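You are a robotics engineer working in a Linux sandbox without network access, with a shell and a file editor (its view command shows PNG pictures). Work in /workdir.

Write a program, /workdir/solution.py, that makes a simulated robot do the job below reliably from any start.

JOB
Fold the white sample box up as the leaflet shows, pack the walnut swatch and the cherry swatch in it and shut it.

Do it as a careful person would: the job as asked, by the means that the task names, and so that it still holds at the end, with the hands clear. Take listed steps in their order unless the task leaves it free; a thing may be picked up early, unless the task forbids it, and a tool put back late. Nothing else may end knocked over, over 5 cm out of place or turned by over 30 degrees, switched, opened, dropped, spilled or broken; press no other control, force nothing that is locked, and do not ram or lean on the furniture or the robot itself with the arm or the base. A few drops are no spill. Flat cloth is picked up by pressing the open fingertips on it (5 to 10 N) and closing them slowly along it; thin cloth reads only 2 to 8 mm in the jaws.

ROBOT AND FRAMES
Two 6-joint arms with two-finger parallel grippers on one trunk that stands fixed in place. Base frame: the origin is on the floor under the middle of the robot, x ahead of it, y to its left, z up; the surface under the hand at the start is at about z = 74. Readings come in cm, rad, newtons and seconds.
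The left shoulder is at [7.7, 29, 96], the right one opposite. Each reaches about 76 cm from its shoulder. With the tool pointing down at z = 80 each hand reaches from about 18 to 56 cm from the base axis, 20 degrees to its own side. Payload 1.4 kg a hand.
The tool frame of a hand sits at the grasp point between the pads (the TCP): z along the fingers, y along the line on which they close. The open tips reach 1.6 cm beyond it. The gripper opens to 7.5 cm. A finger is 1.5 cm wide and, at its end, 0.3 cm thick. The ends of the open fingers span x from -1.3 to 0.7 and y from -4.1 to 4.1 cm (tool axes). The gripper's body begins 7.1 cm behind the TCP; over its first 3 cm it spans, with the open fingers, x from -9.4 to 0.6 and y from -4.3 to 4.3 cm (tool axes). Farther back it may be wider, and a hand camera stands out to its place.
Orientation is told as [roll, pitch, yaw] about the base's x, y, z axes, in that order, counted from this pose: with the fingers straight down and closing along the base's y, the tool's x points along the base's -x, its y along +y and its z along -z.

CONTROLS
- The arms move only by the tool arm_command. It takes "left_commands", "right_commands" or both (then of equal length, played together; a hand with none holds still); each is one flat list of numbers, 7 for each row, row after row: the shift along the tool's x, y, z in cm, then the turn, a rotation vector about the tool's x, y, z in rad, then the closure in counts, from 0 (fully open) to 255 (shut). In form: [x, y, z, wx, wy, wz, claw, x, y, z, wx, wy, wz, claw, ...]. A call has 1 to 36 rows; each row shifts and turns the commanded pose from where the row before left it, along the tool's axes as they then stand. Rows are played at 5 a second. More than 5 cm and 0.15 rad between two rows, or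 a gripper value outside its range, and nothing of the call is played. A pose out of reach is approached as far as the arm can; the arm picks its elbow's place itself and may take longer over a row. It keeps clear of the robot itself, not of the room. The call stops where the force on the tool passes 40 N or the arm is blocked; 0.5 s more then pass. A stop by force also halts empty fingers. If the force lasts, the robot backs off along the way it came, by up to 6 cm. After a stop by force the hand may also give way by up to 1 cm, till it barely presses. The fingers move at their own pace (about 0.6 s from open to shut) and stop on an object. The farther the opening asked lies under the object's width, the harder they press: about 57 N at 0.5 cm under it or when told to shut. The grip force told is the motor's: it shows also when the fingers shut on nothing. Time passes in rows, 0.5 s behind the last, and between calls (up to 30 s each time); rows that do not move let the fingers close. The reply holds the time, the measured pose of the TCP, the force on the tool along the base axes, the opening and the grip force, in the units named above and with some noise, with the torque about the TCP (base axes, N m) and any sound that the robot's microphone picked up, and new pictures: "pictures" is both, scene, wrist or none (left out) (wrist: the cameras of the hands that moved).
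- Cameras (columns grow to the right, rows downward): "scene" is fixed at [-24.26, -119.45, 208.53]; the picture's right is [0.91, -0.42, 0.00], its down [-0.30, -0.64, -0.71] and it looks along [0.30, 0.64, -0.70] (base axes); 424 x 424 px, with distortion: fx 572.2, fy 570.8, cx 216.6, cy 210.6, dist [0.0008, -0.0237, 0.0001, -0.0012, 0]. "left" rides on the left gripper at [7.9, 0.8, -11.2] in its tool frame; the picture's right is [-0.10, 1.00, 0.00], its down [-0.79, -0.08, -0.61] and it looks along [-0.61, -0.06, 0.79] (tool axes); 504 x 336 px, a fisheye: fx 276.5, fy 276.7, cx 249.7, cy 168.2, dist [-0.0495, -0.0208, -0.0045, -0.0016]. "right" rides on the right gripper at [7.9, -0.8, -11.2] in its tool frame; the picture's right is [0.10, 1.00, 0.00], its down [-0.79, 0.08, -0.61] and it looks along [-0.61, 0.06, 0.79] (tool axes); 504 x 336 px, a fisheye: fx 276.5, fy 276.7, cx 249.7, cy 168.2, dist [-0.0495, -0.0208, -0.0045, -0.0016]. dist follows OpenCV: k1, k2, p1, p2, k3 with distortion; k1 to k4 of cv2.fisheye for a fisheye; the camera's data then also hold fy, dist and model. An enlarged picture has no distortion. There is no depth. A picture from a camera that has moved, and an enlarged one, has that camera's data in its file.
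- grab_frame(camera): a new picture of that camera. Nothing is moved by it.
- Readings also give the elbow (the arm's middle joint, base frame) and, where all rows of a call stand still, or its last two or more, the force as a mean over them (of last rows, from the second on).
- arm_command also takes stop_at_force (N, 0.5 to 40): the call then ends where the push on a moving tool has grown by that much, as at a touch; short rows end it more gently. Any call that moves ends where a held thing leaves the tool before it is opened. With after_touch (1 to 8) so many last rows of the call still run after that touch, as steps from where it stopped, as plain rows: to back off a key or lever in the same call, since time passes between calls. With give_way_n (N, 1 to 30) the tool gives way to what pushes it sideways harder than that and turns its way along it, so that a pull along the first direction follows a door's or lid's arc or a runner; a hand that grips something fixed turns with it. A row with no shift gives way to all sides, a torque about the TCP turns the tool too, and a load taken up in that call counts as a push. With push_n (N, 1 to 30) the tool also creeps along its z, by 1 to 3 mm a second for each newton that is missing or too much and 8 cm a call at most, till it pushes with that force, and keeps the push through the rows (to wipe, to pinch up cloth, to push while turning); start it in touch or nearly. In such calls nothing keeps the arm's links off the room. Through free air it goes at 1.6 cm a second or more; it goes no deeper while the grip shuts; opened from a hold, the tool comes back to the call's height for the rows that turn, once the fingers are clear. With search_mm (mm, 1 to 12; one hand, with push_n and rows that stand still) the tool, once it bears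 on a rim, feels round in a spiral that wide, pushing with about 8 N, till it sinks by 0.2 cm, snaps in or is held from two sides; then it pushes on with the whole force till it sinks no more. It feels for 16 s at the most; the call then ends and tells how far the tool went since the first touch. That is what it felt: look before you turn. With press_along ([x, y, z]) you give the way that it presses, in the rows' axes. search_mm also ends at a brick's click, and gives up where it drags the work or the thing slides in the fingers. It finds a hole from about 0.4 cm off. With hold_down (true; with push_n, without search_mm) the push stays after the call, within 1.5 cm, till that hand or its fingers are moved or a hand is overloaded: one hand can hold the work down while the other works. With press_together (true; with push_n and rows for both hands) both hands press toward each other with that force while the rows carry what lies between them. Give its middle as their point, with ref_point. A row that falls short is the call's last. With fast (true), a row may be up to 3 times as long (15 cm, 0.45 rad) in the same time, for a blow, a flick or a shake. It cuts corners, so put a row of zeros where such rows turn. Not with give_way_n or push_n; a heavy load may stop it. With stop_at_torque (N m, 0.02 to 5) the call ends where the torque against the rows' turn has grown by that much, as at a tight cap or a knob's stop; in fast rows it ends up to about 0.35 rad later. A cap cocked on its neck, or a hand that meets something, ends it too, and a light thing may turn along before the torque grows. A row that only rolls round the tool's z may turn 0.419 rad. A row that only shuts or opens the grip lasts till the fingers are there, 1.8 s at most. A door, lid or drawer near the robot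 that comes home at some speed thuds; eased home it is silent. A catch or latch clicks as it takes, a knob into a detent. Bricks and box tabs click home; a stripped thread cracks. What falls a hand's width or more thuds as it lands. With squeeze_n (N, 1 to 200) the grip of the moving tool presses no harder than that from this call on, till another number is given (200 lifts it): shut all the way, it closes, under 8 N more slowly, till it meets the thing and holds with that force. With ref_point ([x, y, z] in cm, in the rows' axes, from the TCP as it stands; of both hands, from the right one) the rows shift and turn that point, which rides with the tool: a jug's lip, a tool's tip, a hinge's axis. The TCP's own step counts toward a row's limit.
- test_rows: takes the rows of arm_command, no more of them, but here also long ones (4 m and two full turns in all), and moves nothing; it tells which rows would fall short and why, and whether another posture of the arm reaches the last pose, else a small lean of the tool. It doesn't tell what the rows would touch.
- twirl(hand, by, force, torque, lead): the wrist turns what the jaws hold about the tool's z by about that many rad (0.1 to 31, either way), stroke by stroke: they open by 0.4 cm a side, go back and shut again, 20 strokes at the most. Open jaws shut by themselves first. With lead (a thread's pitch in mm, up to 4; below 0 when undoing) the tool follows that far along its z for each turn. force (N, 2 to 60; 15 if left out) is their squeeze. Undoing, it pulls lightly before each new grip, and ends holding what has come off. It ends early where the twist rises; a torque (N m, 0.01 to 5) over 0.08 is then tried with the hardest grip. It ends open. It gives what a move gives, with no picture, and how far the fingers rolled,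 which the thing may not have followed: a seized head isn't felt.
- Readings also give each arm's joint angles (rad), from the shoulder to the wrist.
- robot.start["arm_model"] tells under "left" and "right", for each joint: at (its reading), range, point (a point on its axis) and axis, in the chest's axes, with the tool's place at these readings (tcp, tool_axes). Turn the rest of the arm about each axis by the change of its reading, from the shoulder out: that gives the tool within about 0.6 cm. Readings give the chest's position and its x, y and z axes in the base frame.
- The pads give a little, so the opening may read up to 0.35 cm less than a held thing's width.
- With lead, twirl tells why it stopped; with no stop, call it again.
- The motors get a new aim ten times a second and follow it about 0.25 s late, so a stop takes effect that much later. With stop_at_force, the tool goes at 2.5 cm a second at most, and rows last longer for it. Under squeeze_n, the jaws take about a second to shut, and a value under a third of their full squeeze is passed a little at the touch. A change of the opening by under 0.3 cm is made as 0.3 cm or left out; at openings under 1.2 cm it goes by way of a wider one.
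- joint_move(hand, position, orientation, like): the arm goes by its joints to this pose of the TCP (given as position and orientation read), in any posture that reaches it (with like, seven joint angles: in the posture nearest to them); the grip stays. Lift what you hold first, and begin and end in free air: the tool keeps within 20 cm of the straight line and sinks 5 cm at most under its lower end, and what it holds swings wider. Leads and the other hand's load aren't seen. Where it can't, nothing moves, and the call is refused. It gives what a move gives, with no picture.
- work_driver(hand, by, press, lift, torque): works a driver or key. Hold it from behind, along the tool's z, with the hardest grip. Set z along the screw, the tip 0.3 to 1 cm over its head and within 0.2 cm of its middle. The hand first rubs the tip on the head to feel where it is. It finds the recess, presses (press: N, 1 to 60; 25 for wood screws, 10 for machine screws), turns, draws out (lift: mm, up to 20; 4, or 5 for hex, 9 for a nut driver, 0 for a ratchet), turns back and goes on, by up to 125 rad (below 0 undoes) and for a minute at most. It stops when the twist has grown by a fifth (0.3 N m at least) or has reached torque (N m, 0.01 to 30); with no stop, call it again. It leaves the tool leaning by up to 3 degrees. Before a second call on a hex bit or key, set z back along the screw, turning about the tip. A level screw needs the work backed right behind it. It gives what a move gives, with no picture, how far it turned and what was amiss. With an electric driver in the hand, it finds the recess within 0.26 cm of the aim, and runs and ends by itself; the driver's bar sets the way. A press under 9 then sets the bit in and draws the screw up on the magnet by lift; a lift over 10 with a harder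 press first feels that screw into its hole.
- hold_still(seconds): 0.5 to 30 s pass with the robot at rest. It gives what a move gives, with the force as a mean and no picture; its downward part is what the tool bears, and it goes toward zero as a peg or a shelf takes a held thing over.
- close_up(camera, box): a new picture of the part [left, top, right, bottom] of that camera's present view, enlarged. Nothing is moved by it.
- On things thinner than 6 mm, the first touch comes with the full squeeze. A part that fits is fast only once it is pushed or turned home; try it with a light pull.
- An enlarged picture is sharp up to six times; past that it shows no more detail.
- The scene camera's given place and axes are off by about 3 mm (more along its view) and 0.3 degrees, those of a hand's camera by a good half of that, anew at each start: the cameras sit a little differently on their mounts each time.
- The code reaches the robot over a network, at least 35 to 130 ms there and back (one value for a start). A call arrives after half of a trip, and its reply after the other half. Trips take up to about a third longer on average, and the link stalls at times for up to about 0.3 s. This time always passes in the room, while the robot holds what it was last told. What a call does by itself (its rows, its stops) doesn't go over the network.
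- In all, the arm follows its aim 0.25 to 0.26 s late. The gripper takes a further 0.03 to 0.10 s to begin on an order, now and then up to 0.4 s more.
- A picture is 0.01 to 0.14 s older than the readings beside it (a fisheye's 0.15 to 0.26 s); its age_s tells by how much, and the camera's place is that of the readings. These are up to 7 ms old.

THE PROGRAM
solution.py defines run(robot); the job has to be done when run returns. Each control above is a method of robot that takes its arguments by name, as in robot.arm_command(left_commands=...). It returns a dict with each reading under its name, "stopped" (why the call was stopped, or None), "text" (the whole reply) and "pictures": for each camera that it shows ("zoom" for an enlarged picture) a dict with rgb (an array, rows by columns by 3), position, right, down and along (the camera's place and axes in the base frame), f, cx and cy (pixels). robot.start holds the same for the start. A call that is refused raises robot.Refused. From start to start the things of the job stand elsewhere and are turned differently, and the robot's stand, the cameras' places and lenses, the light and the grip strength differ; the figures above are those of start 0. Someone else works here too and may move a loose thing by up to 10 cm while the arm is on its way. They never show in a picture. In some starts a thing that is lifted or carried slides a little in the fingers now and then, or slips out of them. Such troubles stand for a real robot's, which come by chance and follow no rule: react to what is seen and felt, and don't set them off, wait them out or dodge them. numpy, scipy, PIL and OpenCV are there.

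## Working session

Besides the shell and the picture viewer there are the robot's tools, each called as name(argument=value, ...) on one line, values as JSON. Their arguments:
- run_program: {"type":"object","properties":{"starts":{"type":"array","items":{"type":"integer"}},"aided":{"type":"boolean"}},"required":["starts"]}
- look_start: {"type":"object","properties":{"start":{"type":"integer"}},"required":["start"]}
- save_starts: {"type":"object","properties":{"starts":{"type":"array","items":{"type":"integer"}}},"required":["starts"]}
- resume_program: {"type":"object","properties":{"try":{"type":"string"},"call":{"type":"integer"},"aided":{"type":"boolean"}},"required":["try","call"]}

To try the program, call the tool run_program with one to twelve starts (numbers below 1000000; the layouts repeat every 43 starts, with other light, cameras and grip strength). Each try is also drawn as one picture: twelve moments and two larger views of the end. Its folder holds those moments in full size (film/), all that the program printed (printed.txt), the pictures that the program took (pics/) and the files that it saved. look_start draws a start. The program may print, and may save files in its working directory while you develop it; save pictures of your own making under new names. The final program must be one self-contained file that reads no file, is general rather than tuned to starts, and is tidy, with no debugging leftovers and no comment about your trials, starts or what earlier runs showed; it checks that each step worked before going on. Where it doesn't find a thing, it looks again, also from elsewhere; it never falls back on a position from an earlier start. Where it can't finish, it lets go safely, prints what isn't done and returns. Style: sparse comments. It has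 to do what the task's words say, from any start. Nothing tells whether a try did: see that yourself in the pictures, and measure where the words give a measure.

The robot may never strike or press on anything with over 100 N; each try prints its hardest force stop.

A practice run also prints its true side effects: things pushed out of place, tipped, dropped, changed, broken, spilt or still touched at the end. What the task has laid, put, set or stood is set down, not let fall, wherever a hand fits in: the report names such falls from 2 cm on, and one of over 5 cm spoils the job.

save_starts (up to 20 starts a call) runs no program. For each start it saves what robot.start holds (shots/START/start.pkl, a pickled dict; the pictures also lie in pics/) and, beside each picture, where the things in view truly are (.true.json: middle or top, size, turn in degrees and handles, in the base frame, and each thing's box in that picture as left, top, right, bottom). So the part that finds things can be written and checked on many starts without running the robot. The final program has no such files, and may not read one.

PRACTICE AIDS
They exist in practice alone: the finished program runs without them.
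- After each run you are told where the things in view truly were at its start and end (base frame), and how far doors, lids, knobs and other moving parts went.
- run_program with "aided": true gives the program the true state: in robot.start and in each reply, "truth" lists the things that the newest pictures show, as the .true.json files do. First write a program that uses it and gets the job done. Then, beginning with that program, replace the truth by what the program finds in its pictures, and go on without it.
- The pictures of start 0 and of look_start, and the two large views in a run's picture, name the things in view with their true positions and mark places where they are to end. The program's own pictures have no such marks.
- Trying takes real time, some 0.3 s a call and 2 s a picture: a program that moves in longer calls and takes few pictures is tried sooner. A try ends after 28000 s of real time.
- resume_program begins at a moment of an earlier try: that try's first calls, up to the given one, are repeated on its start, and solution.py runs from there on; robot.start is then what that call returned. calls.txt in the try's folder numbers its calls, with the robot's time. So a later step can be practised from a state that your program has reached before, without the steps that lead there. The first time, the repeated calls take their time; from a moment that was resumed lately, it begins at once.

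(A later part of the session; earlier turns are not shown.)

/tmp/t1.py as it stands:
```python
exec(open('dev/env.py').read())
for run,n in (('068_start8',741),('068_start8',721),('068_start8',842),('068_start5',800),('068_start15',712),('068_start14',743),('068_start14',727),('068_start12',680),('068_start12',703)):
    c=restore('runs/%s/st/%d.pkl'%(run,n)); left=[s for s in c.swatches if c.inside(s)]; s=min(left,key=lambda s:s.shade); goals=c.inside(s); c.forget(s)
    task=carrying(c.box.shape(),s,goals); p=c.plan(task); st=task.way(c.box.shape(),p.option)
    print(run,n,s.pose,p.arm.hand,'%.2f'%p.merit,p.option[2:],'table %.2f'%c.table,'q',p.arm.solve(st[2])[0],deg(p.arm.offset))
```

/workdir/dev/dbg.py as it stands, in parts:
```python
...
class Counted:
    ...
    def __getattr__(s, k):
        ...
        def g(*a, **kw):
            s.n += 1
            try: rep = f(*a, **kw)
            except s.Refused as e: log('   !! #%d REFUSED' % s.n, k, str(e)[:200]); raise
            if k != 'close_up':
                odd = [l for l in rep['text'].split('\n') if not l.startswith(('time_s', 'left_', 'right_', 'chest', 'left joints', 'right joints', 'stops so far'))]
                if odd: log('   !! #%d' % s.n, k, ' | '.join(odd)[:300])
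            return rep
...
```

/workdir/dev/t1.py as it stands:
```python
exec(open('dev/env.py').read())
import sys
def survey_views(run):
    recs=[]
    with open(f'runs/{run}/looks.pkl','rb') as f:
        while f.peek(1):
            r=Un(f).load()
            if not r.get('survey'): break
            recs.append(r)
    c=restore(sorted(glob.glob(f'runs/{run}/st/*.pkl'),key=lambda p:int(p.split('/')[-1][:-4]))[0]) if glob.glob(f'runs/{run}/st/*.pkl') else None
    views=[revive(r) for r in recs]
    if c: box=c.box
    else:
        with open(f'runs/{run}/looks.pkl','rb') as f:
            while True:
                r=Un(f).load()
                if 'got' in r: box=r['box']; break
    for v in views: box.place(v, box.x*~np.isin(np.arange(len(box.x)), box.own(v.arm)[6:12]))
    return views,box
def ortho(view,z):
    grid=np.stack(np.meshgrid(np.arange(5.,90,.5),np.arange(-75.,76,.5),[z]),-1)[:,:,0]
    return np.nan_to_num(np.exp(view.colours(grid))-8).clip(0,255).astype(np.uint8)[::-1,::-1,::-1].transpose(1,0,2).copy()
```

```bash
cd /workdir; cat dev/stats.py; cat lg4.sh; cat tr.sh; for s in 18 19 20 21 22 23 25 26 27 28 29; do echo -n "$s: "; grep -c 'TROUBLE' runs/071_start$s/log.txt | tr '\n' ' '; grep -c ' MOVE' runs/071_start$s/log.txt| tr '\n' ' '; grep -E '^(FINISHED|GAVE)' runs/071_start$s/log.txt | cut -c1-170; done; grep -h 'TROUBLE' runs/071_*/log.txt | sed 's/.*TROUBLE //; s/ t=.*//' | sort | uniq -c
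```

```text
import re,glob,sys,collections
AB={'far side':['FS'],'near side':['NS'],'far wing':['FW'],'near wing':['NW'],'tuck':['tuck'],'inner':['inner'],'front wall':['front','top','inner'],'back wall':['back','lid','tuck'],'lid':['back','lid','tuck'],
    'near back ear':['NBE','NS'],'far back ear':['FBE','FS'],'near front ear':['NFE','NS'],'far front ear':['FFE','FS']}
rows=collections.defaultdict(list)
for pat in sys.argv[2:]:
  for d in sorted(glob.glob('runs/'+pat)):
    cur=None;prev={}
    for l in open(d+'/log.txt'):
        l=l.replace('np.float64','')
        if m:=re.match(r'#(\d+) ([A-Z_]+) ([a-z ]+): (\w)\w+ (\(.*\)) merit ([\d.]+)',l): cur=m; tr=''
        elif 'TROUBLE' in l or '!!' in l and 'heard' not in l: tr='!'
        elif re.match(r'#\d+ = ',l):
            s={k:int(v) for k,v in re.findall(r'(\w+)=(-?\d+)',l.split('|')[0])}
            if cur:
                opt=re.sub(r"'[a-z ]+', |180, |108, | ",'',cur[5])
                rows[cur[2]].append((cur[3],cur[4],opt,cur[6],[prev.get(k,0) for k in AB[cur[3]]],[s.get(k,0) for k in AB[cur[3]]],d.split('start')[1]+':'+cur[1]+tr))
            cur=None;prev=s
OK={'PINCH_UP':lambda n,a,b:b[-1]>=9,'TURN_EAR':lambda n,a,b:b[0]>75 and b[1]>78,'CARRY_OVER':lambda n,a,b:b[0]>{'side':78,'wing':86,'tuck':40,'wall':30}[n.split()[-1]],
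    'ROLL_OVER':lambda n,a,b:b[0]>75,'LOCK':lambda n,a,b:b[0]>85 and b[1]>82,'LIFT':lambda n,a,b:b[0]+b[1]>9,'SWING':lambda n,a,b:b[0]+b[1]>25,'SHUT':lambda n,a,b:b[0]+b[1]>165,'PRESS_FLUSH':lambda n,a,b:b[0]+b[1]>175}
for k,rs in rows.items():
    if sys.argv[1]!='all' and k not in sys.argv[1].split(','): continue
    bad=[r for r in rs if not OK[k](r[0],r[4],r[5]) or '!' in r[6]]
    print(k,'%d/%d good'%(len(rs)-len(bad),len(rs)))
    for r in bad[:9]: print('    ',*r)
    if sys.argv[1]!='all': print('   good:',collections.Counter((r[0].split()[-1],r[2]) for r in rs if r not in bad))
# state changes only: sh lg4.sh RUN FROM TO
python3 - "$@" <<'PY'
import sys,re
run=sys.argv[1]; a=int(sys.argv[2]) if len(sys.argv)>2 else 0; b=int(sys.argv[3]) if len(sys.argv)>3 else 99999
last={};n=0
for l in open('/workdir/runs/%s/log.txt'%run):
    m=re.search(r'#(\d+)',l); n=int(m[1]) if m else n
    l=re.sub(r'np.float64','',l.rstrip()); l=re.sub(r' +',' ',l)
    if re.match(r'#\d+ (=|TROUBLE)|GAVE|FINISHED|END',l):
        t,_,e=l.partition('| est'); s={k:int(v) for k,v in re.findall(r'(\w+)=(-?\d+)',t)}; s.pop('t',0)
        ch=' '.join('%s=%d'%(k,s.get(k,0)) for k in {**last,**s} if abs(s.get(k,0)-last.get(k,0))>3)
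        for k in {**last,**s}:
            if abs(s.get(k,0)-last.get(k,0))>3: last[k]=s.get(k,0)
        p=re.search(r'\(([-\d.]+), ([-\d.]+), [-\d.]+, ([-\d.]+), ([-\d.]+)\)',t)
        bad=' '.join('%s=%s/%s'%x for x in re.findall(r'(\w+)=(-?\d+)/(-?\d+)',e) if abs(int(x[1])-int(x[2]))>7)
        er=re.search(r'err\(([-\d.]+) ([-\d.]+) ([-\d.]+)\)',e)
        if er and (abs(float(er[1]))>1.5 or abs(float(er[2]))>1.5 or abs(float(er[3]))>4): bad+=' '+er[0]
        l=re.sub(r"Trouble\('|'\)",'',re.split(r' t=\d',t)[0])[:70]+' '+ch+(' (%.0f %.0f %.0f)'%tuple(map(float,p.groups()[:3])) if p else '')+(' |'+bad if bad else '')
    elif l.startswith('#') or '!!' in l or 'NUDGE' in l or 'UNSOUND' in l:
        l=re.sub(r' help .*| merit|arm_command |out of reach, approached as far as the arm can: row \d+| err\(.*|\(the readings.*','',l); l=re.sub(r"\('(far|near) [a-z ]+', ",'(',l)[:110]
    else: continue
    if a<=n<=b: print(l)
PY
t () 
{ 
    awk -v from=$2 -v to=$3 '{ if (match($0, /#[0-9]+/)) n = substr($0, RSTART + 1, RLENGTH - 1) + 0; if (n >= from && n <= to) print }' runs/$1/log.txt | sed -E 's/np.float64//g; s/  +/ /g; s/\. / /g; s/\.\]/]/g; s/\[ /[/g; s/-0 /0 /g' | cut -c1-${4:-135}
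}
t "$@"
18: 0 5 FINISHED t=1272 front=89 top=90 inner=90 back=88 lid=95 tuck=85 FS=90 FFE=90 FBE=89 FW=92 NS=90 NFE=90 NBE=90 NW=90 (43.9, -7.9, 74.1, 17.0, 0)
19: 6 7 FINISHED t=1572 front=89 top=84 inner=96 back=88 lid=95 tuck=85 FS=90 FFE=90 FBE=91 FW=90 NS=90 NFE=90 NBE=89 NW=92 (43.3, -6.3, 74.1, 17.0, 0)
20: 1 4 FINISHED t=1328 front=89 top=86 inner=94 back=88 lid=95 tuck=85 FS=90 FFE=90 FBE=89 FW=91 NS=90 NFE=90 NBE=89 NW=90 (40.4, -10.6, 74.1, 20.0, 0)
21: 2 5 GAVE UP in pack Trouble('a swatch could not be carried') t=1381 front=89 top=87 inner=92 back=33 tuck=51 FS=89 FFE=90 FBE=90 FW=90 NS=89 NFE=90 NBE=90 NW=92 (42.2, -7.8, 
22: 0 5 FINISHED t=1228 front=89 top=87 inner=93 back=88 lid=95 tuck=85 FS=90 FFE=90 FBE=89 FW=92 NS=90 NFE=90 NBE=89 NW=90 (43.4, -10.8, 74.1, 4.0, 0)
23: 2 5 FINISHED t=1307 front=90 top=81 inner=99 back=88 lid=95 tuck=84 FS=90 FFE=90 FBE=90 FW=94 NS=90 NFE=90 NBE=89 NW=89 (41.4, -15.2, 74.1, -1.0, 0)
25: 6 7 FINISHED t=1556 front=89 top=94 inner=86 back=87 lid=95 tuck=85 FS=90 FFE=90 FBE=89 FW=93 NS=90 NFE=90 NBE=89 NW=89 (40.5, -10.5, 74.1, 10.0, 0)
26: 5 4 FINISHED t=1390 front=89 top=85 inner=94 back=88 lid=95 tuck=85 FS=90 FFE=90 FBE=90 FW=90 NS=90 NFE=90 NBE=89 NW=99 (41.6, -6.6, 74.1, 16.0, 0)
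27: 0 7 FINISHED t=1439 front=89 top=94 inner=85 back=88 lid=95 tuck=85 FS=91 FFE=90 FBE=90 FW=91 NS=91 NFE=90 NBE=90 NW=89 (42.2, -11.7, 74.1, 6.0, 0)
28: 2 6 GAVE UP in pack Trouble('a swatch could not be carried') t=1352 front=89 top=91 inner=88 back=33 tuck=54 FS=89 FFE=90 FBE=90 FW=90 NS=90 NFE=90 NBE=90 NW=92 (41.5, -7.2, 
29: 1 5 FINISHED t=1332 front=89 top=87 inner=92 back=88 lid=95 tuck=85 FS=90 FFE=90 FBE=89 FW=92 NS=90 NFE=90 NBE=89 NW=90 (43.1, -7.2, 74.1, 13.0, 0)
      2 Trouble('a swatch was missed')
     21 Trouble('an arm was stopped')
      1 Trouble('no free way for the right arm')
      1 Trouble('the card does not give way')
```

```bash
cd /workdir; grep -H '!! #' runs/071_*/log.txt | grep -v 'heard: click' | sed 's/runs.071_start//; s/.log.txt: *//' | cut -c1-200
```

```text
18!! #365 arm_command stopped in row 1 (right hand): the held thing left the tool; the commanded pose is now the measured one
19!! #163 arm_command stopped in row 6 (left hand): the force on the tool passed its limit at 40 N (the readings are from after the stop); the commanded pose is now the measured one
19!! #438 arm_command stopped in row 5 (right hand): the held thing left the tool; the commanded pose is now the measured one
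19!! #524 arm_command right hand out of reach, approached as far as the arm can: row 21 (row 21: the arm would meet the other arm; short by 1.0 cm and 0.017 rad)
19!! #526 arm_command right hand out of reach, approached as far as the arm can: row 1 (row 1: the arm would meet the other arm; short by 1.4 cm and 0.0 rad)
19!! #527 REFUSED joint_move it found no way there; nothing moved
19!! #539 arm_command right hand out of reach, approached as far as the arm can: row 12 (row 12: the arm would meet the other arm; short by 1.1 cm and 0.07 rad)
19!! #552 arm_command right hand out of reach, approached as far as the arm can: row 9 (row 9: the arm would meet the other arm; short by 0.5 cm and 0.017 rad)
19!! #555 arm_command left hand out of reach, approached as far as the arm can: row 2 (row 2: the arm would meet the other arm; short by 2.6 cm and 0.07 rad)
19!! #556 arm_command left hand out of reach, approached as far as the arm can: row 1 (row 1: the arm would meet the other arm; short by 1.8 cm and 0.0 rad)
19!! #557 REFUSED joint_move it found no way there; nothing moved
19!! #594 arm_command right hand out of reach, approached as far as the arm can: row 7 (row 7: the arm would meet the other arm; short by 1.5 cm and 0.105 rad)
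19!! #596 arm_command right hand out of reach, approached as far as the arm can: row 1 (row 1: the arm would meet the other arm; short by 1.5 cm and 0.0 rad)
19!! #638 arm_command right hand out of reach, approached as far as the arm can: row 8 (row 8: the arm would meet the other arm; short by 1.2 cm and 0.0 rad)
19!! #640 arm_command right hand out of reach, approached as far as the arm can: row 1 (row 1: the arm would meet the other arm; short by 1.9 cm and 0.0 rad)
19!! #649 arm_command left hand out of reach, approached as far as the arm can: row 6 (row 6: the arm would meet the robot's body; short by 0.9 cm and 0.035 rad)
21!! #251 arm_command stopped in row 2 (right hand): the force on the tool passed its limit at 40 N (the readings are from after the stop); the commanded pose is now the measured one
22!! #377 arm_command stopped in row 1 (right hand): the held thing left the tool; the commanded pose is now the measured one
22!! #737 arm_command left hand out of reach, approached as far as the arm can: row 5 (row 5: the arm would meet the other arm; short by 2.4 cm and 0.035 rad)
23!! #164 arm_command stopped in row 1 (left hand): the force on the tool passed its limit at 42 N (the readings are from after the stop); the commanded pose is now the measured one
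23!! #417 arm_command stopped in row 1 (right hand): the held thing left the tool; the commanded pose is now the measured one
23!! #418 arm_command stopped in row 2 (right hand): the held thing left the tool; the commanded pose is now the measured one
23!! #419 arm_command stopped in row 1 (right hand): the held thing left the tool; the commanded pose is now the measured one
23!! #725 arm_command stopped in row 1 (right hand): the held thing left the tool; the commanded pose is now the measured one
25!! #1 arm_command head pan, tilt: [-0.161, 1.093]
25!! #3 arm_command head pan, tilt: [-0.161, 1.093]
25!! #5 arm_command head pan, tilt: [-0.161, 1.093]
25!! #6 arm_command head pan, tilt: [-0.161, 1.093]
25!! #8 arm_command head pan, tilt: [-0.161, 1.093]
25!! #9 arm_command head pan, tilt: [-0.161, 1.093]
25!! #11 arm_command head pan, tilt: [-0.161, 1.093]
25!! #13 arm_command head pan, tilt: [-0.161, 1.093]
25!! #14 arm_command head pan, tilt: [-0.161, 1.093]
25!! #15 arm_command head pan, tilt: [-0.161, 1.093]
25!! #16 arm_command head pan, tilt: [-0.161, 1.093]
25!! #17 arm_command head pan, tilt: [-0.161, 1.093]
25!! #18 arm_command head pan, tilt: [-0.161, 1.093]
25!! #19 arm_command head pan, tilt: [-0.161, 1.093]
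25!! #20 arm_command head pan, tilt: [-0.161, 1.093]
25!! #22 arm_command head pan, tilt: [-0.161, 1.093]
25!! #24 arm_command head pan, tilt: [-0.161, 1.093]
25!! #25 arm_command head pan, tilt: [-0.161, 1.093]
25!! #26 arm_command head pan, tilt: [-0.161, 1.093]
25!! #27 arm_command head pan, tilt: [-0.161, 1.093]
25!! #28 arm_command head pan, tilt: [-0.161, 1.093]
25!! #29 arm_command head pan, tilt: [-0.161, 1.093]
25!! #30 arm_command head pan, tilt: [-0.161, 1.093]
25!! #31 arm_command head pan, tilt: [-0.161, 1.093]
25!! #32 arm_command head pan, tilt: [-0.161, 1.093]
25!! #33 arm_command head pan, tilt: [-0.161, 1.093]
25!! #35 arm_command head pan, tilt: [-0.161, 1.093]
25!! #37 arm_command head pan, tilt: [-0.161, 1.093]
25!! #38 arm_command head pan, tilt: [-0.161, 1.093]
25!! #39 arm_command head pan, tilt: [-0.161, 1.093]
25!! #40 arm_command head pan, tilt: [-0.161, 1.093]
25!! #41 arm_command head pan, tilt: [-0.161, 1.093]
25!! #42 arm_command head pan, tilt: [-0.161, 1.093]
25!! #43 arm_command head pan, tilt: [-0.161, 1.093]
25!! #44 arm_command head pan, tilt: [-0.161, 1.093]
25!! #45 arm_command head pan, tilt: [-0.161, 1.093]
25!! #47 arm_command head pan, tilt: [-0.161, 1.093]
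25!! #49 arm_command head pan, tilt: [-0.161, 1.093]
25!! #50 arm_command head pan, tilt: [-0.161, 1.093]
25!! #51 arm_command head pan, tilt: [-0.161, 1.093]
25!! #53 arm_command head pan, tilt: [-0.161, 1.093]
25!! #54 arm_command head pan, tilt: [-0.161, 1.093]
25!! #55 arm_command head pan, tilt: [-0.161, 1.093]
25!! #56 arm_command head pan, tilt: [-0.161, 1.093]
25!! #58 arm_command head pan, tilt: [-0.161, 1.093]
25!! #59 arm_command head pan, tilt: [-0.161, 1.093]
25!! #61 arm_command head pan, tilt: [-0.161, 1.093]
25!! #62 arm_command head pan, tilt: [-0.161, 1.093]
25!! #63 arm_command head pan, tilt: [-0.161, 1.093]
25!! #64 arm_command head pan, tilt: [-0.161, 1.093]
25!! #65 arm_command head pan, tilt: [-0.161, 1.093]
25!! #66 arm_command head pan, tilt: [-0.161, 1.093]
25!! #67 arm_command head pan, tilt: [-0.161, 1.093]
25!! #68 arm_command head pan, tilt: [-0.161, 1.093]
25!! #69 arm_command head pan, tilt: [-0.161, 1.093]
25!! #70 arm_command head pan, tilt: [-0.161, 1.093]
25!! #73 arm_command head pan, tilt: [-0.161, 1.093]
25!! #75 arm_command head pan, tilt: [-0.161, 1.093]
25!! #76 arm_command head pan, tilt: [-0.161, 1.093]
25!! #77 arm_command head pan, tilt: [-0.161, 1.093]
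25!! #79 arm_command head pan, tilt: [-0.161, 1.093]
25!! #80 arm_command head pan, tilt: [-0.161, 1.093]
25!! #81 arm_command head pan, tilt: [-0.161, 1.093]
25!! #82 arm_command head pan, tilt: [-0.161, 1.093]
25!! #83 arm_command head pan, tilt: [-0.161, 1.093]
25!! #84 arm_command head pan, tilt: [-0.161, 1.093]
25!! #86 arm_command head pan, tilt: [-0.161, 1.093]
25!! #88 arm_command head pan, tilt: [-0.161, 1.093]
25!! #89 arm_command head pan, tilt: [-0.161, 1.093]
25!! #90 arm_command head pan, tilt: [-0.161, 1.093]
25!! #92 arm_command head pan, tilt: [-0.161, 1.093]
25!! #93 arm_command head pan, tilt: [-0.161, 1.093]
25!! #94 arm_command head pan, tilt: [-0.161, 1.093]
25!! #95 arm_command head pan, tilt: [-0.161, 1.093]
25!! #97 arm_command head pan, tilt: [-0.161, 1.093]
25!! #98 arm_command head pan, tilt: [-0.161, 1.093]
25!! #100 arm_command head pan, tilt: [-0.161, 1.093]
25!! #101 arm_command head pan, tilt: [-0.161, 1.093]
25!! #102 arm_command head pan, tilt: [-0.161, 1.093]
25!! #103 arm_command head pan, tilt: [-0.161, 1.093]
25!! #104 arm_command head pan, tilt: [-0.161, 1.093]
25!! #105 arm_command head pan, tilt: [-0.161, 1.093]
25!! #106 arm_command head pan, tilt: [-0.161, 1.093]
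25!! #107 arm_command head pan, tilt: [-0.161, 1.093]
25!! #108 arm_command head pan, tilt: [-0.161, 1.093]
25!! #111 arm_command head pan, tilt: [-0.161, 1.093]
25!! #113 arm_command head pan, tilt: [-0.161, 1.093]
25!! #114 arm_command head pan, tilt: [-0.161, 1.093]
25!! #115 arm_command head pan, tilt: [-0.161, 1.093]
25!! #117 arm_command head pan, tilt: [-0.161, 1.093]
25!! #118 arm_command head pan, tilt: [-0.161, 1.093]
25!! #119 arm_command head pan, tilt: [-0.161, 1.093]
25!! #120 arm_command head pan, tilt: [-0.161, 1.093]
25!! #121 arm_command head pan, tilt: [-0.161, 1.093]
25!! #122 arm_command head pan, tilt: [-0.161, 1.093]
25!! #123 arm_command head pan, tilt: [-0.161, 1.093]
25!! #124 arm_command head pan, tilt: [-0.161, 1.093]
25!! #125 arm_command head pan, tilt: [-0.161, 1.093]
25!! #126 arm_command head pan, tilt: [-0.161, 1.093]
25!! #127 arm_command head pan, tilt: [-0.161, 1.093]
25!! #128 arm_command head pan, tilt: [-0.161, 1.093]
25!! #129 arm_command head pan, tilt: [-0.161, 1.093]
25!! #130 arm_command head pan, tilt: [-0.161, 1.093]
25!! #131 arm_command head pan, tilt: [-0.161, 1.093]
25!! #132 arm_command head pan, tilt: [-0.161, 1.093]
25!! #133 arm_command head pan, tilt: [-0.161, 1.093]
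25!! #134 arm_command head pan, tilt: [-0.161, 1.093]
25!! #135 arm_command head pan, tilt: [-0.161, 1.093]
25!! #136 arm_command head pan, tilt: [-0.161, 1.093]
25!! #137 arm_command head pan, tilt: [-0.161, 1.093]
25!! #138 arm_command head pan, tilt: [-0.161, 1.093]
25!! #139 arm_command head pan, tilt: [-0.161, 1.093]
25!! #140 arm_command head pan, tilt: [-0.161, 1.093]
25!! #143 arm_command head pan, tilt: [-0.161, 1.093]
25!! #144 arm_command head pan, tilt: [-0.161, 1.093]
25!! #147 arm_command head pan, tilt: [-0.161, 1.093]
25!! #148 arm_command head pan, tilt: [-0.161, 1.093]
25!! #150 arm_command head pan, tilt: [-0.161, 1.093]
25!! #151 arm_command head pan, tilt: [-0.161, 1.093]
25!! #152 arm_command head pan, tilt: [-0.161, 1.093]
25!! #153 arm_command head pan, tilt: [-0.161, 1.093]
25!! #154 arm_command head pan, tilt: [-0.161, 1.093]
25!! #156 arm_command head pan, tilt: [-0.161, 1.093]
25!! #157 arm_command head pan, tilt: [-0.161, 1.093]
25!! #159 arm_command head pan, tilt: [-0.161, 1.093]
25!! #160 arm_command head pan, tilt: [-0.161, 1.093]
25!! #161 arm_command head pan, tilt: [-0.161, 1.093] | stopped in row 1 (right hand): the force on the tool passed its limit at 40 N (the readings are from after the stop); the commanded pose is now 
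25!! #162 arm_command head pan, tilt: [-0.161, 1.093]
25!! #163 joint_move head pan, tilt: [-0.161, 1.093]
25!! #164 arm_command head pan, tilt: [-0.161, 1.093]
25!! #165 arm_command head pan, tilt: [-0.161, 1.093]
25!! #166 joint_move head pan, tilt: [-0.161, 1.093]
25!! #167 arm_command head pan, tilt: [-0.161, 1.093]
25!! #168 arm_command head pan, tilt: [-0.161, 1.093]
25!! #171 arm_command head pan, tilt: [-0.161, 1.093]
25!! #172 arm_command head pan, tilt: [-0.161, 1.093]
25!! #174 arm_command head pan, tilt: [-0.161, 1.093]
25!! #175 arm_command head pan, tilt: [-0.161, 1.093]
25!! #176 arm_command head pan, tilt: [-0.161, 1.093]
25!! #177 arm_command head pan, tilt: [-0.161, 1.093]
25!! #178 arm_command head pan, tilt: [-0.161, 1.093]
25!! #179 arm_command head pan, tilt: [-0.161, 1.093]
25!! #180 arm_command head pan, tilt: [-0.161, 1.093]
25!! #183 arm_command head pan, tilt: [-0.161, 1.093]
25!! #185 arm_command head pan, tilt: [-0.161, 1.093]
25!! #186 arm_command head pan, tilt: [-0.161, 1.093]
25!! #187 arm_command head pan, tilt: [-0.161, 1.093]
25!! #188 arm_command head pan, tilt: [-0.161, 1.093]
25!! #190 arm_command head pan, tilt: [-0.161, 1.093]
25!! #191 arm_command head pan, tilt: [-0.161, 1.093]
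25!! #192 arm_command head pan, tilt: [-0.161, 1.093]
25!! #193 arm_command head pan, tilt: [-0.161, 1.093]
25!! #194 arm_command head pan, tilt: [-0.161, 1.093]
25!! #195 arm_command head pan, tilt: [-0.161, 1.093]
25!! #196 arm_command head pan, tilt: [-0.161, 1.093]
25!! #197 arm_command head pan, tilt: [-0.161, 1.093]
25!! #198 arm_command head pan, tilt: [-0.161, 1.093]
25!! #199 arm_command head pan, tilt: [-0.161, 1.093]
25!! #200 arm_command head pan, tilt: [-0.161, 1.093]
25!! #201 arm_command head pan, tilt: [-0.161, 1.093]
25!! #202 arm_command head pan, tilt: [-0.161, 1.093]
25!! #203 arm_command head pan, tilt: [-0.161, 1.093]
25!! #204 arm_command head pan, tilt: [-0.161, 1.093]
25!! #205 arm_command head pan, tilt: [-0.161, 1.093]
25!! #206 arm_command head pan, tilt: [-0.161, 1.093]
25!! #207 arm_command head pan, tilt: [-0.161, 1.093]
25!! #208 arm_command head pan, tilt: [-0.161, 1.093]
25!! #209 arm_command head pan, tilt: [-0.161, 1.093]
25!! #210 arm_command head pan, tilt: [-0.161, 1.093]
25!! #211 arm_command head pan, tilt: [-0.161, 1.093]
25!! #212 arm_command head pan, tilt: [-0.161, 1.093]
25!! #213 arm_command head pan, tilt: [-0.161, 1.093]
25!! #214 arm_command head pan, tilt: [-0.161, 1.093]
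25!! #215 arm_command head pan, tilt: [-0.161, 1.093]
25!! #216 arm_command head pan, tilt: [-0.161, 1.093]
25!! #217 arm_command head pan, tilt: [-0.161, 1.093]
25!! #218 arm_command head pan, tilt: [-0.161, 1.093]
25!! #221 arm_command head pan, tilt: [-0.161, 1.093]
25!! #223 arm_command head pan, tilt: [-0.161, 1.093]
25!! #224 arm_command head pan, tilt: [-0.161, 1.093]
25!! #225 arm_command head pan, tilt: [-0.161, 1.093]
25!! #227 arm_command head pan, tilt: [-0.161, 1.093]
25!! #228 arm_command head pan, tilt: [-0.161, 1.093]
25!! #229 arm_command head pan, tilt: [-0.161, 1.093]
25!! #230 arm_command head pan, tilt: [-0.161, 1.093]
25!! #231 arm_command head pan, tilt: [-0.161, 1.093]
25!! #232 arm_command head pan, tilt: [-0.161, 1.093]
25!! #233 arm_command head pan, tilt: [-0.161, 1.093]
25!! #234 arm_command head pan, tilt: [-0.161, 1.093]
25!! #235 arm_command head pan, tilt: [-0.161, 1.093]
25!! #236 arm_command head pan, tilt: [-0.161, 1.093]
25!! #237 arm_command head pan, tilt: [-0.161, 1.093]
25!! #238 arm_command head pan, tilt: [-0.161, 1.093]
25!! #239 arm_command head pan, tilt: [-0.161, 1.093]
25!! #240 arm_command head pan, tilt: [-0.161, 1.093]
25!! #241 arm_command head pan, tilt: [-0.161, 1.093]
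25!! #242 arm_command head pan, tilt: [-0.161, 1.093]
25!! #245 arm_command head pan, tilt: [-0.161, 1.093]
25!! #246 arm_command head pan, tilt: [-0.161, 1.093]
25!! #249 arm_command head pan, tilt: [-0.161, 1.093]
25!! #250 arm_command head pan, tilt: [-0.161, 1.093]
25!! #252 arm_command head pan, tilt: [-0.161, 1.093]
25!! #253 arm_command head pan, tilt: [-0.161, 1.093]
25!! #254 arm_command head pan, tilt: [-0.161, 1.093]
25!! #256 arm_command head pan, tilt: [-0.161, 1.093]
25!! #257 arm_command head pan, tilt: [-0.161, 1.093]
25!! #258 arm_command head pan, tilt: [-0.161, 1.093]
25!! #259 arm_command head pan, tilt: [-0.161, 1.093]
25!! #260 arm_command head pan, tilt: [-0.161, 1.093]
25!! #261 arm_command head pan, tilt: [-0.161, 1.093]
25!! #262 arm_command head pan, tilt: [-0.161, 1.093]
25!! #263 arm_command head pan, tilt: [-0.161, 1.093]
25!! #264 arm_command head pan, tilt: [-0.161, 1.093]
< truncated lines 238-536 >
...d pan, tilt: [-0.161, 1.093]
25!! #647 arm_command head pan, tilt: [-0.161, 1.093]
25!! #648 arm_command head pan, tilt: [-0.161, 1.093]
25!! #649 arm_command head pan, tilt: [-0.161, 1.093]
25!! #650 arm_command head pan, tilt: [-0.161, 1.093]
25!! #651 arm_command head pan, tilt: [-0.161, 1.093]
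25!! #654 arm_command head pan, tilt: [-0.161, 1.093]
25!! #655 arm_command head pan, tilt: [-0.161, 1.093]
25!! #657 arm_command head pan, tilt: [-0.161, 1.093]
25!! #658 arm_command head pan, tilt: [-0.161, 1.093]
25!! #659 arm_command head pan, tilt: [-0.161, 1.093]
25!! #661 arm_command head pan, tilt: [-0.161, 1.093]
25!! #662 arm_command head pan, tilt: [-0.161, 1.093]
25!! #663 arm_command head pan, tilt: [-0.161, 1.093]
25!! #664 arm_command head pan, tilt: [-0.161, 1.093]
25!! #665 arm_command head pan, tilt: [-0.161, 1.093]
25!! #666 arm_command head pan, tilt: [-0.161, 1.093]
25!! #667 arm_command head pan, tilt: [-0.161, 1.093]
25!! #668 arm_command head pan, tilt: [-0.161, 1.093]
25!! #669 arm_command head pan, tilt: [-0.161, 1.093]
25!! #670 arm_command head pan, tilt: [-0.161, 1.093]
25!! #671 arm_command head pan, tilt: [-0.161, 1.093]
25!! #672 arm_command head pan, tilt: [-0.161, 1.093]
25!! #673 arm_command head pan, tilt: [-0.161, 1.093]
25!! #674 arm_command head pan, tilt: [-0.161, 1.093]
25!! #675 arm_command head pan, tilt: [-0.161, 1.093]
25!! #676 arm_command head pan, tilt: [-0.161, 1.093]
25!! #679 arm_command head pan, tilt: [-0.161, 1.093]
25!! #681 arm_command head pan, tilt: [-0.161, 1.093]
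25!! #682 arm_command head pan, tilt: [-0.161, 1.093]
25!! #683 arm_command head pan, tilt: [-0.161, 1.093]
25!! #685 arm_command head pan, tilt: [-0.161, 1.093]
25!! #686 arm_command head pan, tilt: [-0.161, 1.093]
25!! #687 arm_command head pan, tilt: [-0.161, 1.093]
25!! #688 arm_command head pan, tilt: [-0.161, 1.093]
25!! #689 arm_command head pan, tilt: [-0.161, 1.093]
25!! #690 arm_command head pan, tilt: [-0.161, 1.093]
25!! #692 arm_command head pan, tilt: [-0.161, 1.093]
25!! #694 arm_command head pan, tilt: [-0.161, 1.093]
25!! #695 arm_command head pan, tilt: [-0.161, 1.093]
25!! #696 arm_command head pan, tilt: [-0.161, 1.093]
25!! #697 arm_command head pan, tilt: [-0.161, 1.093]
25!! #698 arm_command head pan, tilt: [-0.161, 1.093]
25!! #700 arm_command head pan, tilt: [-0.161, 1.093]
25!! #701 arm_command head pan, tilt: [-0.161, 1.093]
25!! #702 arm_command head pan, tilt: [-0.161, 1.093]
25!! #703 arm_command head pan, tilt: [-0.161, 1.093]
25!! #704 arm_command head pan, tilt: [-0.161, 1.093]
25!! #706 arm_command head pan, tilt: [-0.161, 1.093]
25!! #708 arm_command head pan, tilt: [-0.161, 1.093]
25!! #709 arm_command head pan, tilt: [-0.161, 1.093]
25!! #710 arm_command head pan, tilt: [-0.161, 1.093]
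25!! #711 arm_command head pan, tilt: [-0.161, 1.093]
25!! #713 arm_command head pan, tilt: [-0.161, 1.093]
25!! #714 arm_command head pan, tilt: [-0.161, 1.093]
25!! #715 arm_command head pan, tilt: [-0.161, 1.093]
25!! #716 arm_command head pan, tilt: [-0.161, 1.093]
25!! #718 arm_command head pan, tilt: [-0.161, 1.093]
25!! #720 arm_command head pan, tilt: [-0.161, 1.093]
25!! #721 arm_command head pan, tilt: [-0.161, 1.093]
25!! #722 arm_command head pan, tilt: [-0.161, 1.093]
25!! #724 arm_command head pan, tilt: [-0.161, 1.093]
25!! #725 arm_command head pan, tilt: [-0.161, 1.093]
25!! #726 arm_command head pan, tilt: [-0.161, 1.093]
25!! #727 arm_command head pan, tilt: [-0.161, 1.093]
25!! #729 arm_command head pan, tilt: [-0.161, 1.093]
25!! #731 arm_command head pan, tilt: [-0.161, 1.093]
25!! #732 arm_command head pan, tilt: [-0.161, 1.093]
25!! #733 arm_command head pan, tilt: [-0.161, 1.093]
25!! #735 arm_command head pan, tilt: [-0.161, 1.093]
25!! #736 arm_command head pan, tilt: [-0.161, 1.093]
25!! #737 arm_command head pan, tilt: [-0.161, 1.093]
25!! #738 arm_command head pan, tilt: [-0.161, 1.093]
25!! #740 arm_command head pan, tilt: [-0.161, 1.093]
25!! #741 arm_command head pan, tilt: [-0.161, 1.093]
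25!! #743 arm_command head pan, tilt: [-0.161, 1.093]
25!! #744 arm_command head pan, tilt: [-0.161, 1.093]
25!! #745 arm_command head pan, tilt: [-0.161, 1.093]
25!! #746 arm_command head pan, tilt: [-0.161, 1.093]
25!! #748 arm_command head pan, tilt: [-0.161, 1.093]
25!! #749 arm_command head pan, tilt: [-0.161, 1.093]
25!! #751 arm_command head pan, tilt: [-0.161, 1.093]
25!! #752 arm_command head pan, tilt: [-0.161, 1.093]
25!! #753 arm_command head pan, tilt: [-0.161, 1.093]
25!! #754 arm_command head pan, tilt: [-0.161, 1.093]
25!! #755 arm_command head pan, tilt: [-0.161, 1.093]
25!! #756 arm_command head pan, tilt: [-0.161, 1.093]
25!! #757 arm_command head pan, tilt: [-0.161, 1.093]
25!! #758 arm_command head pan, tilt: [-0.161, 1.093]
25!! #759 arm_command head pan, tilt: [-0.161, 1.093]
25!! #760 arm_command head pan, tilt: [-0.161, 1.093]
25!! #763 arm_command head pan, tilt: [-0.161, 1.093]
25!! #765 arm_command head pan, tilt: [-0.161, 1.093]
25!! #766 arm_command head pan, tilt: [-0.161, 1.093]
25!! #767 arm_command head pan, tilt: [-0.161, 1.093]
25!! #769 arm_command head pan, tilt: [-0.161, 1.093]
25!! #770 arm_command head pan, tilt: [-0.161, 1.093]
25!! #771 arm_command head pan, tilt: [-0.161, 1.093]
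25!! #772 arm_command head pan, tilt: [-0.161, 1.093]
25!! #773 arm_command head pan, tilt: [-0.161, 1.093]
25!! #774 arm_command head pan, tilt: [-0.161, 1.093]
25!! #775 arm_command head pan, tilt: [-0.161, 1.093]
25!! #776 arm_command head pan, tilt: [-0.161, 1.093]
25!! #777 arm_command head pan, tilt: [-0.161, 1.093]
25!! #778 arm_command head pan, tilt: [-0.161, 1.093]
25!! #779 arm_command head pan, tilt: [-0.161, 1.093]
25!! #780 arm_command head pan, tilt: [-0.161, 1.093]
25!! #781 arm_command head pan, tilt: [-0.161, 1.093]
25!! #782 arm_command head pan, tilt: [-0.161, 1.093]
25!! #783 arm_command head pan, tilt: [-0.161, 1.093]
25!! #784 arm_command head pan, tilt: [-0.161, 1.093]
25!! #785 arm_command head pan, tilt: [-0.161, 1.093]
25!! #786 arm_command head pan, tilt: [-0.161, 1.093]
25!! #787 arm_command head pan, tilt: [-0.161, 1.093]
25!! #788 arm_command head pan, tilt: [-0.161, 1.093]
25!! #789 arm_command head pan, tilt: [-0.161, 1.093]
25!! #792 arm_command head pan, tilt: [-0.161, 1.093]
25!! #795 arm_command head pan, tilt: [-0.161, 1.093]
25!! #798 arm_command head pan, tilt: [-0.161, 1.093]
25!! #801 arm_command head pan, tilt: [-0.161, 1.093]
25!! #803 arm_command head pan, tilt: [-0.161, 1.093]
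25!! #804 arm_command head pan, tilt: [-0.161, 1.093]
25!! #805 arm_command head pan, tilt: [-0.161, 1.093]
25!! #807 arm_command head pan, tilt: [-0.161, 1.093]
25!! #808 arm_command head pan, tilt: [-0.161, 1.093]
25!! #809 arm_command head pan, tilt: [-0.161, 1.093]
25!! #810 arm_command head pan, tilt: [-0.161, 1.093]
25!! #811 arm_command head pan, tilt: [-0.161, 1.093]
25!! #812 arm_command head pan, tilt: [-0.161, 1.093]
25!! #813 arm_command head pan, tilt: [-0.161, 1.093]
25!! #814 arm_command head pan, tilt: [-0.161, 1.093]
25!! #815 arm_command head pan, tilt: [-0.161, 1.093]
25!! #816 arm_command head pan, tilt: [-0.161, 1.093]
25!! #817 arm_command head pan, tilt: [-0.161, 1.093]
25!! #818 arm_command head pan, tilt: [-0.161, 1.093]
25!! #819 arm_command head pan, tilt: [-0.161, 1.093]
25!! #820 arm_command head pan, tilt: [-0.161, 1.093]
25!! #823 arm_command head pan, tilt: [-0.161, 1.093]
25!! #825 arm_command head pan, tilt: [-0.161, 1.093]
25!! #826 arm_command head pan, tilt: [-0.161, 1.093]
25!! #827 arm_command head pan, tilt: [-0.161, 1.093]
25!! #828 arm_command head pan, tilt: [-0.161, 1.093]
25!! #830 arm_command head pan, tilt: [-0.161, 1.093]
25!! #831 arm_command head pan, tilt: [-0.161, 1.093]
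25!! #832 arm_command head pan, tilt: [-0.161, 1.093]
25!! #833 arm_command head pan, tilt: [-0.161, 1.093]
25!! #834 arm_command head pan, tilt: [-0.161, 1.093]
25!! #835 arm_command head pan, tilt: [-0.161, 1.093]
25!! #836 arm_command head pan, tilt: [-0.161, 1.093]
25!! #837 arm_command head pan, tilt: [-0.161, 1.093]
25!! #838 arm_command head pan, tilt: [-0.161, 1.093]
25!! #839 arm_command head pan, tilt: [-0.161, 1.093]
25!! #840 arm_command head pan, tilt: [-0.161, 1.093]
25!! #841 arm_command head pan, tilt: [-0.161, 1.093]
25!! #844 arm_command head pan, tilt: [-0.161, 1.093]
25!! #845 arm_command head pan, tilt: [-0.161, 1.093]
25!! #847 arm_command head pan, tilt: [-0.161, 1.093]
25!! #849 arm_command head pan, tilt: [-0.161, 1.093]
25!! #851 arm_command head pan, tilt: [-0.161, 1.093]
25!! #852 arm_command head pan, tilt: [-0.161, 1.093]
25!! #853 arm_command head pan, tilt: [-0.161, 1.093]
25!! #854 arm_command head pan, tilt: [-0.161, 1.093]
25!! #855 arm_command head pan, tilt: [-0.161, 1.093]
25!! #856 arm_command head pan, tilt: [-0.161, 1.093]
25!! #857 arm_command head pan, tilt: [-0.161, 1.093]
25!! #858 arm_command head pan, tilt: [-0.161, 1.093]
25!! #859 arm_command head pan, tilt: [-0.161, 1.093]
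25!! #860 arm_command head pan, tilt: [-0.161, 1.093]
25!! #861 arm_command head pan, tilt: [-0.161, 1.093]
25!! #862 arm_command head pan, tilt: [-0.161, 1.093]
25!! #863 arm_command head pan, tilt: [-0.161, 1.093]
25!! #865 arm_command head pan, tilt: [-0.161, 1.093]
25!! #867 arm_command head pan, tilt: [-0.161, 1.093]
25!! #868 arm_command head pan, tilt: [-0.161, 1.093]
25!! #869 arm_command head pan, tilt: [-0.161, 1.093]
25!! #870 arm_command head pan, tilt: [-0.161, 1.093]
25!! #871 arm_command head pan, tilt: [-0.161, 1.093]
25!! #872 arm_command head pan, tilt: [-0.161, 1.093]
25!! #873 arm_command head pan, tilt: [-0.161, 1.093]
25!! #874 arm_command head pan, tilt: [-0.161, 1.093]
25!! #875 arm_command head pan, tilt: [-0.161, 1.093]
25!! #876 arm_command head pan, tilt: [-0.161, 1.093]
25!! #877 arm_command head pan, tilt: [-0.161, 1.093]
25!! #879 arm_command head pan, tilt: [-0.161, 1.093]
25!! #881 arm_command head pan, tilt: [-0.161, 1.093]
25!! #882 arm_command head pan, tilt: [-0.161, 1.093]
25!! #883 arm_command head pan, tilt: [-0.161, 1.093]
25!! #885 arm_command head pan, tilt: [-0.161, 1.093]
25!! #886 arm_command head pan, tilt: [-0.161, 1.093]
25!! #887 arm_command head pan, tilt: [-0.161, 1.093]
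25!! #888 arm_command head pan, tilt: [-0.161, 1.093]
25!! #889 arm_command head pan, tilt: [-0.161, 1.093]
25!! #890 arm_command head pan, tilt: [-0.161, 1.093]
25!! #891 arm_command head pan, tilt: [-0.161, 1.093]
25!! #892 arm_command head pan, tilt: [-0.161, 1.093]
25!! #893 arm_command head pan, tilt: [-0.161, 1.093]
25!! #894 arm_command head pan, tilt: [-0.161, 1.093]
25!! #895 arm_command head pan, tilt: [-0.161, 1.093]
25!! #897 arm_command head pan, tilt: [-0.161, 1.093]
25!! #898 arm_command head pan, tilt: [-0.161, 1.093]
25!! #899 arm_command head pan, tilt: [-0.161, 1.093]
25!! #900 arm_command head pan, tilt: [-0.161, 1.093]
25!! #901 arm_command head pan, tilt: [-0.161, 1.093]
25!! #902 arm_command head pan, tilt: [-0.161, 1.093]
25!! #903 arm_command head pan, tilt: [-0.161, 1.093]
25!! #904 arm_command head pan, tilt: [-0.161, 1.093]
25!! #905 arm_command head pan, tilt: [-0.161, 1.093]
25!! #906 arm_command head pan, tilt: [-0.161, 1.093]
25!! #907 arm_command head pan, tilt: [-0.161, 1.093]
25!! #908 arm_command head pan, tilt: [-0.161, 1.093]
25!! #909 arm_command head pan, tilt: [-0.161, 1.093]
25!! #910 arm_command head pan, tilt: [-0.161, 1.093]
25!! #911 arm_command head pan, tilt: [-0.161, 1.093]
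25!! #912 arm_command head pan, tilt: [-0.161, 1.093]
25!! #913 arm_command head pan, tilt: [-0.161, 1.093]
25!! #914 arm_command head pan, tilt: [-0.161, 1.093]
25!! #915 arm_command head pan, tilt: [-0.161, 1.093]
25!! #916 arm_command head pan, tilt: [-0.161, 1.093]
25!! #917 arm_command head pan, tilt: [-0.161, 1.093]
25!! #918 arm_command head pan, tilt: [-0.161, 1.093]
25!! #919 arm_command head pan, tilt: [-0.161, 1.093]
25!! #920 arm_command head pan, tilt: [-0.161, 1.093]
25!! #921 arm_command head pan, tilt: [-0.161, 1.093]
25!! #922 arm_command head pan, tilt: [-0.161, 1.093]
25!! #923 arm_command head pan, tilt: [-0.161, 1.093]
25!! #924 arm_command head pan, tilt: [-0.161, 1.093]
25!! #927 arm_command head pan, tilt: [-0.161, 1.093]
26!! #120 arm_command left hand out of reach, approached as far as the arm can: row 1 (row 1: the arm would meet the robot's body; short by 2.0 cm and 0.0 rad)
26!! #133 arm_command left hand out of reach, approached as far as the arm can: row 1 (row 1: the arm would meet the robot's body; short by 2.0 cm and 0.0 rad)
26!! #146 arm_command left hand out of reach, approached as far as the arm can: row 1 (row 1: the arm would meet the robot's body; short by 2.0 cm and 0.0 rad)
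26!! #152 arm_command left hand out of reach, approached as far as the arm can: row 1 (row 1: the arm would meet the robot's body; short by 0.3 cm and 0.017 rad)
26!! #184 arm_command stopped in row 1 (left hand): the force on the tool passed its limit at 42 N (the readings are from after the stop); the commanded pose is now the measured one
26!! #488 arm_command stopped in row 5 (left hand): the force on the tool passed its limit at 40 N (the readings are from after the stop); the commanded pose is now the measured one
27!! #797 arm_command left hand out of reach, approached as far as the arm can: row 9 (row 9: the arm would meet the other arm; short by 3.5 cm and 0.07 rad)
27!! #798 arm_command left hand out of reach, approached as far as the arm can: row 1 (row 1: the arm would meet the other arm; short by 2.3 cm and 0.052 rad)
27!! #799 arm_command left hand out of reach, approached as far as the arm can: row 1 (row 1: the arm would meet the other arm; short by 1.9 cm and 0.0 rad)
27!! #800 arm_command left hand out of reach, approached as far as the arm can: row 1 (row 1: the arm would meet the other arm; short by 2.1 cm and 0.0 rad)
27!! #801 arm_command left hand out of reach, approached as far as the arm can: row 1 (row 1: the arm would meet the other arm; short by 2.0 cm and 0.0 rad)
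27!! #802 arm_command left hand out of reach, approached as far as the arm can: row 1 (row 1: the arm would meet the other arm; short by 2.0 cm and 0.0 rad)
27!! #803 arm_command left hand out of reach, approached as far as the arm can: row 1 (row 1: the arm would meet the other arm; short by 2.8 cm and 0.0 rad)
27!! #804 arm_command left hand out of reach, approached as far as the arm can: row 1 (row 1: the arm would meet the other arm; short by 3.9 cm and 0.122 rad)
27!! #805 arm_command left hand out of reach, approached as far as the arm can: row 1 (row 1: the arm would meet the other arm; short by 2.6 cm and 0.0 rad)
28!! #46 arm_command stopped in row 1 (right hand): the held thing left the tool; the commanded pose is now the measured one
29!! #99 arm_command stopped in row 4 (left hand): the force on the tool passed its limit at 40 N (the readings are from after the stop); the commanded pose is now the measured one
```

```bash
cd /workdir; sed -i "s/'left joints', 'right joints', 'stops so far'/'left joints', 'right joints', 'stops so far', 'head pan'/" dev/dbg.py; sed -i '/head pan, tilt: \[[^|]*$/d; s/head pan, tilt: \[[^|]*| //' runs/071_start25/log.txt; sh lg4.sh 071_start19 500 660 | cut -c1-130; sed -n '1,3p;523,526p' runs/071_start19/calls.txt | cut -c1-200
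```

```text
#507 =  (36 -2 -13)
#507 PINCH_UP near wing: left (22.8, 1, -14) 1.50
#519 = NW=12 (36 -2 -13)
#519 CARRY_OVER near wing: right (180, 19.3, 1, 14, (24, 24)) 0.86
 !! #524 right hand  (row 21: the arm would meet the other arm; short by 1.0 cm and 0.017 rad)
#524 TROUBLE an arm was stopped  (36 -2 -13)
 !! #526 right hand  (row 1: the arm would meet the other arm; short by 1.4 cm and 0.0 rad)
 !! #527 REFUSED joint_move it found no way there; nothing moved
#534 =  (36 -2 -13)
#534 CARRY_OVER near wing: right (180, 22.8, 1, 28, (24, 24)) 1.12
 !! #539 right hand  (row 12: the arm would meet the other arm; short by 1.1 cm and 0.07 rad)
#539 TROUBLE an arm was stopped  (36 -2 -13)
#547 =  (36 -2 -13)
#547 CARRY_OVER near wing: right (180, 22.8, 1, 28, (24, 24)) 1.09
 !! #552 right hand  (row 9: the arm would meet the other arm; short by 0.5 cm and 0.017 rad)
#552 TROUBLE an arm was stopped  (36 -2 -13)
 !! #555 left hand  (row 2: the arm would meet the other arm; short by 2.6 cm and 0.07 rad)
 !! #556 left hand  (row 1: the arm would meet the other arm; short by 1.8 cm and 0.0 rad)
 !! #557 REFUSED joint_move it found no way there; nothing moved
 #562 NARROW UNSOUND NW [13.] true [12.] eye [-28. 8. 18.] 170/445 170/619* 172/618* 172/579*
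#570 =  (35 1 -10)
#570 CARRY_OVER near wing: right (180, 22.8, 1, 28, (12, 32)) 0.74
 !! #594 right hand  (row 7: the arm would meet the other arm; short by 1.5 cm and 0.105 rad)
#594 TROUBLE an arm was stopped  (35 1 -10)
 !! #596 right hand  (row 1: the arm would meet the other arm; short by 1.5 cm and 0.0 rad)
#607 =  (35 1 -10)
#607 CARRY_OVER near wing: right (180, 21, 1, 28, (12, 32)) 0.56
 !! #638 right hand  (row 8: the arm would meet the other arm; short by 1.2 cm and 0.0 rad)
#638 TROUBLE an arm was stopped NW=93 (35 1 -10)
 !! #640 right hand  (row 1: the arm would meet the other arm; short by 1.9 cm and 0.0 rad)
 !! #649 left hand  (row 6: the arm would meet the robot's body; short by 0.9 cm and 0.035 rad)
#657 =  (35 1 -10)
#657 MOVE [35.04 1.01 -9.83] -> [ 47. -14. 30.]
1 2.2 s arm_command
2 2.2 s close_up
3 4.7 s arm_command
523 812.9 s arm_command
524 817.8 s arm_command
525 819.3 s arm_command
526 820.1 s arm_command
```

```bash
cd /workdir; grep -E '^#(519|534|547|570|607) CARRY' runs/071_start19/log.txt | sed 's/np.float64//g' | cut -c1-200; bash tr.sh 071_start19 519 524 | cut -c1-150; ls dev | tr '\n' ' '
```

```text
#519 CARRY_OVER near wing: right ('near wing', 180, 19.3, 1, 14, (24, 24)) merit 0.86 help (('lid', (5.0), 22), 20, 7.5, 90, -28, 90)
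#534 CARRY_OVER near wing: right ('near wing', 180, 22.8, 1, 28, (24, 24)) merit 1.12 help (('lid', (5.0), 22), 20, 7.5, 90, -28, 90)
#547 CARRY_OVER near wing: right ('near wing', 180, 22.8, 1, 28, (24, 24)) merit 1.09 help (('lid', (5.0), 22), 20, 7.5, 90, -28, 90)
#570 CARRY_OVER near wing: right ('near wing', 180, 22.8, 1, 28, (12, 32)) merit 0.74 help (('lid', (5.0), 25), 20, 7.5, 90, -14, 90)
#607 CARRY_OVER near wing: right ('near wing', 180, 21, 1, 28, (12, 32)) merit 0.56 help (('lid', (5.0), 25), 20, 7.5, 90, -14, 90)
 #519 NARROW NW [13] true [12] eye [-28 10 18] 592/103 576/115
#519 = t=802 front=89 top=84 inner=95 FS=89 FFE=90 FBE=86 NS=89 NFE=90 NBE=89 NW=12 (35.7, -2.3, 74.2, -13.0, 0) | est err(-0.1 -0.0 0)
#519 CARRY_OVER near wing: right ('near wing', 180, 19.3, 1, 14, (24, 24)) merit 0.86 help (('lid', (5.0), 22), 20, 7.5, 90, -28, 90)
 #521 look l 214/22 err(-0.1 0.1 -0) top=88/84 inner=91/95
 #522 l at [5.1 21.8 1.1] lag [-0.2 0 -0.1] F [0 0 0] ff [0 0 0] w7.5 NW=12 (35.7, -2.3, -13.0)
 !! #524 arm_command right hand out of reach, approached as far as the arm can: row 21 (row 21: the arm would meet the other arm; short
#524 TROUBLE Trouble('an arm was stopped') t=818 front=89 top=84 inner=95 FS=89 FFE=90 FBE=86 NS=89 NFE=90 NBE=89 NW=12 (35.7, -2.3, 74
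M.pkl dbg.py dry.py dryfrom.py e1.py e2.py e40.py ed.py env.py f1.py f2.py f3.py f4.py full.py geo.pkl lk.py lk2.py m2.py p1.py p2.py p3.py p4.py q1.py q2.py q3.py q4.py q5.py q6.py res.py resume.txt s1.py stats.py sub.py t1.py 
```

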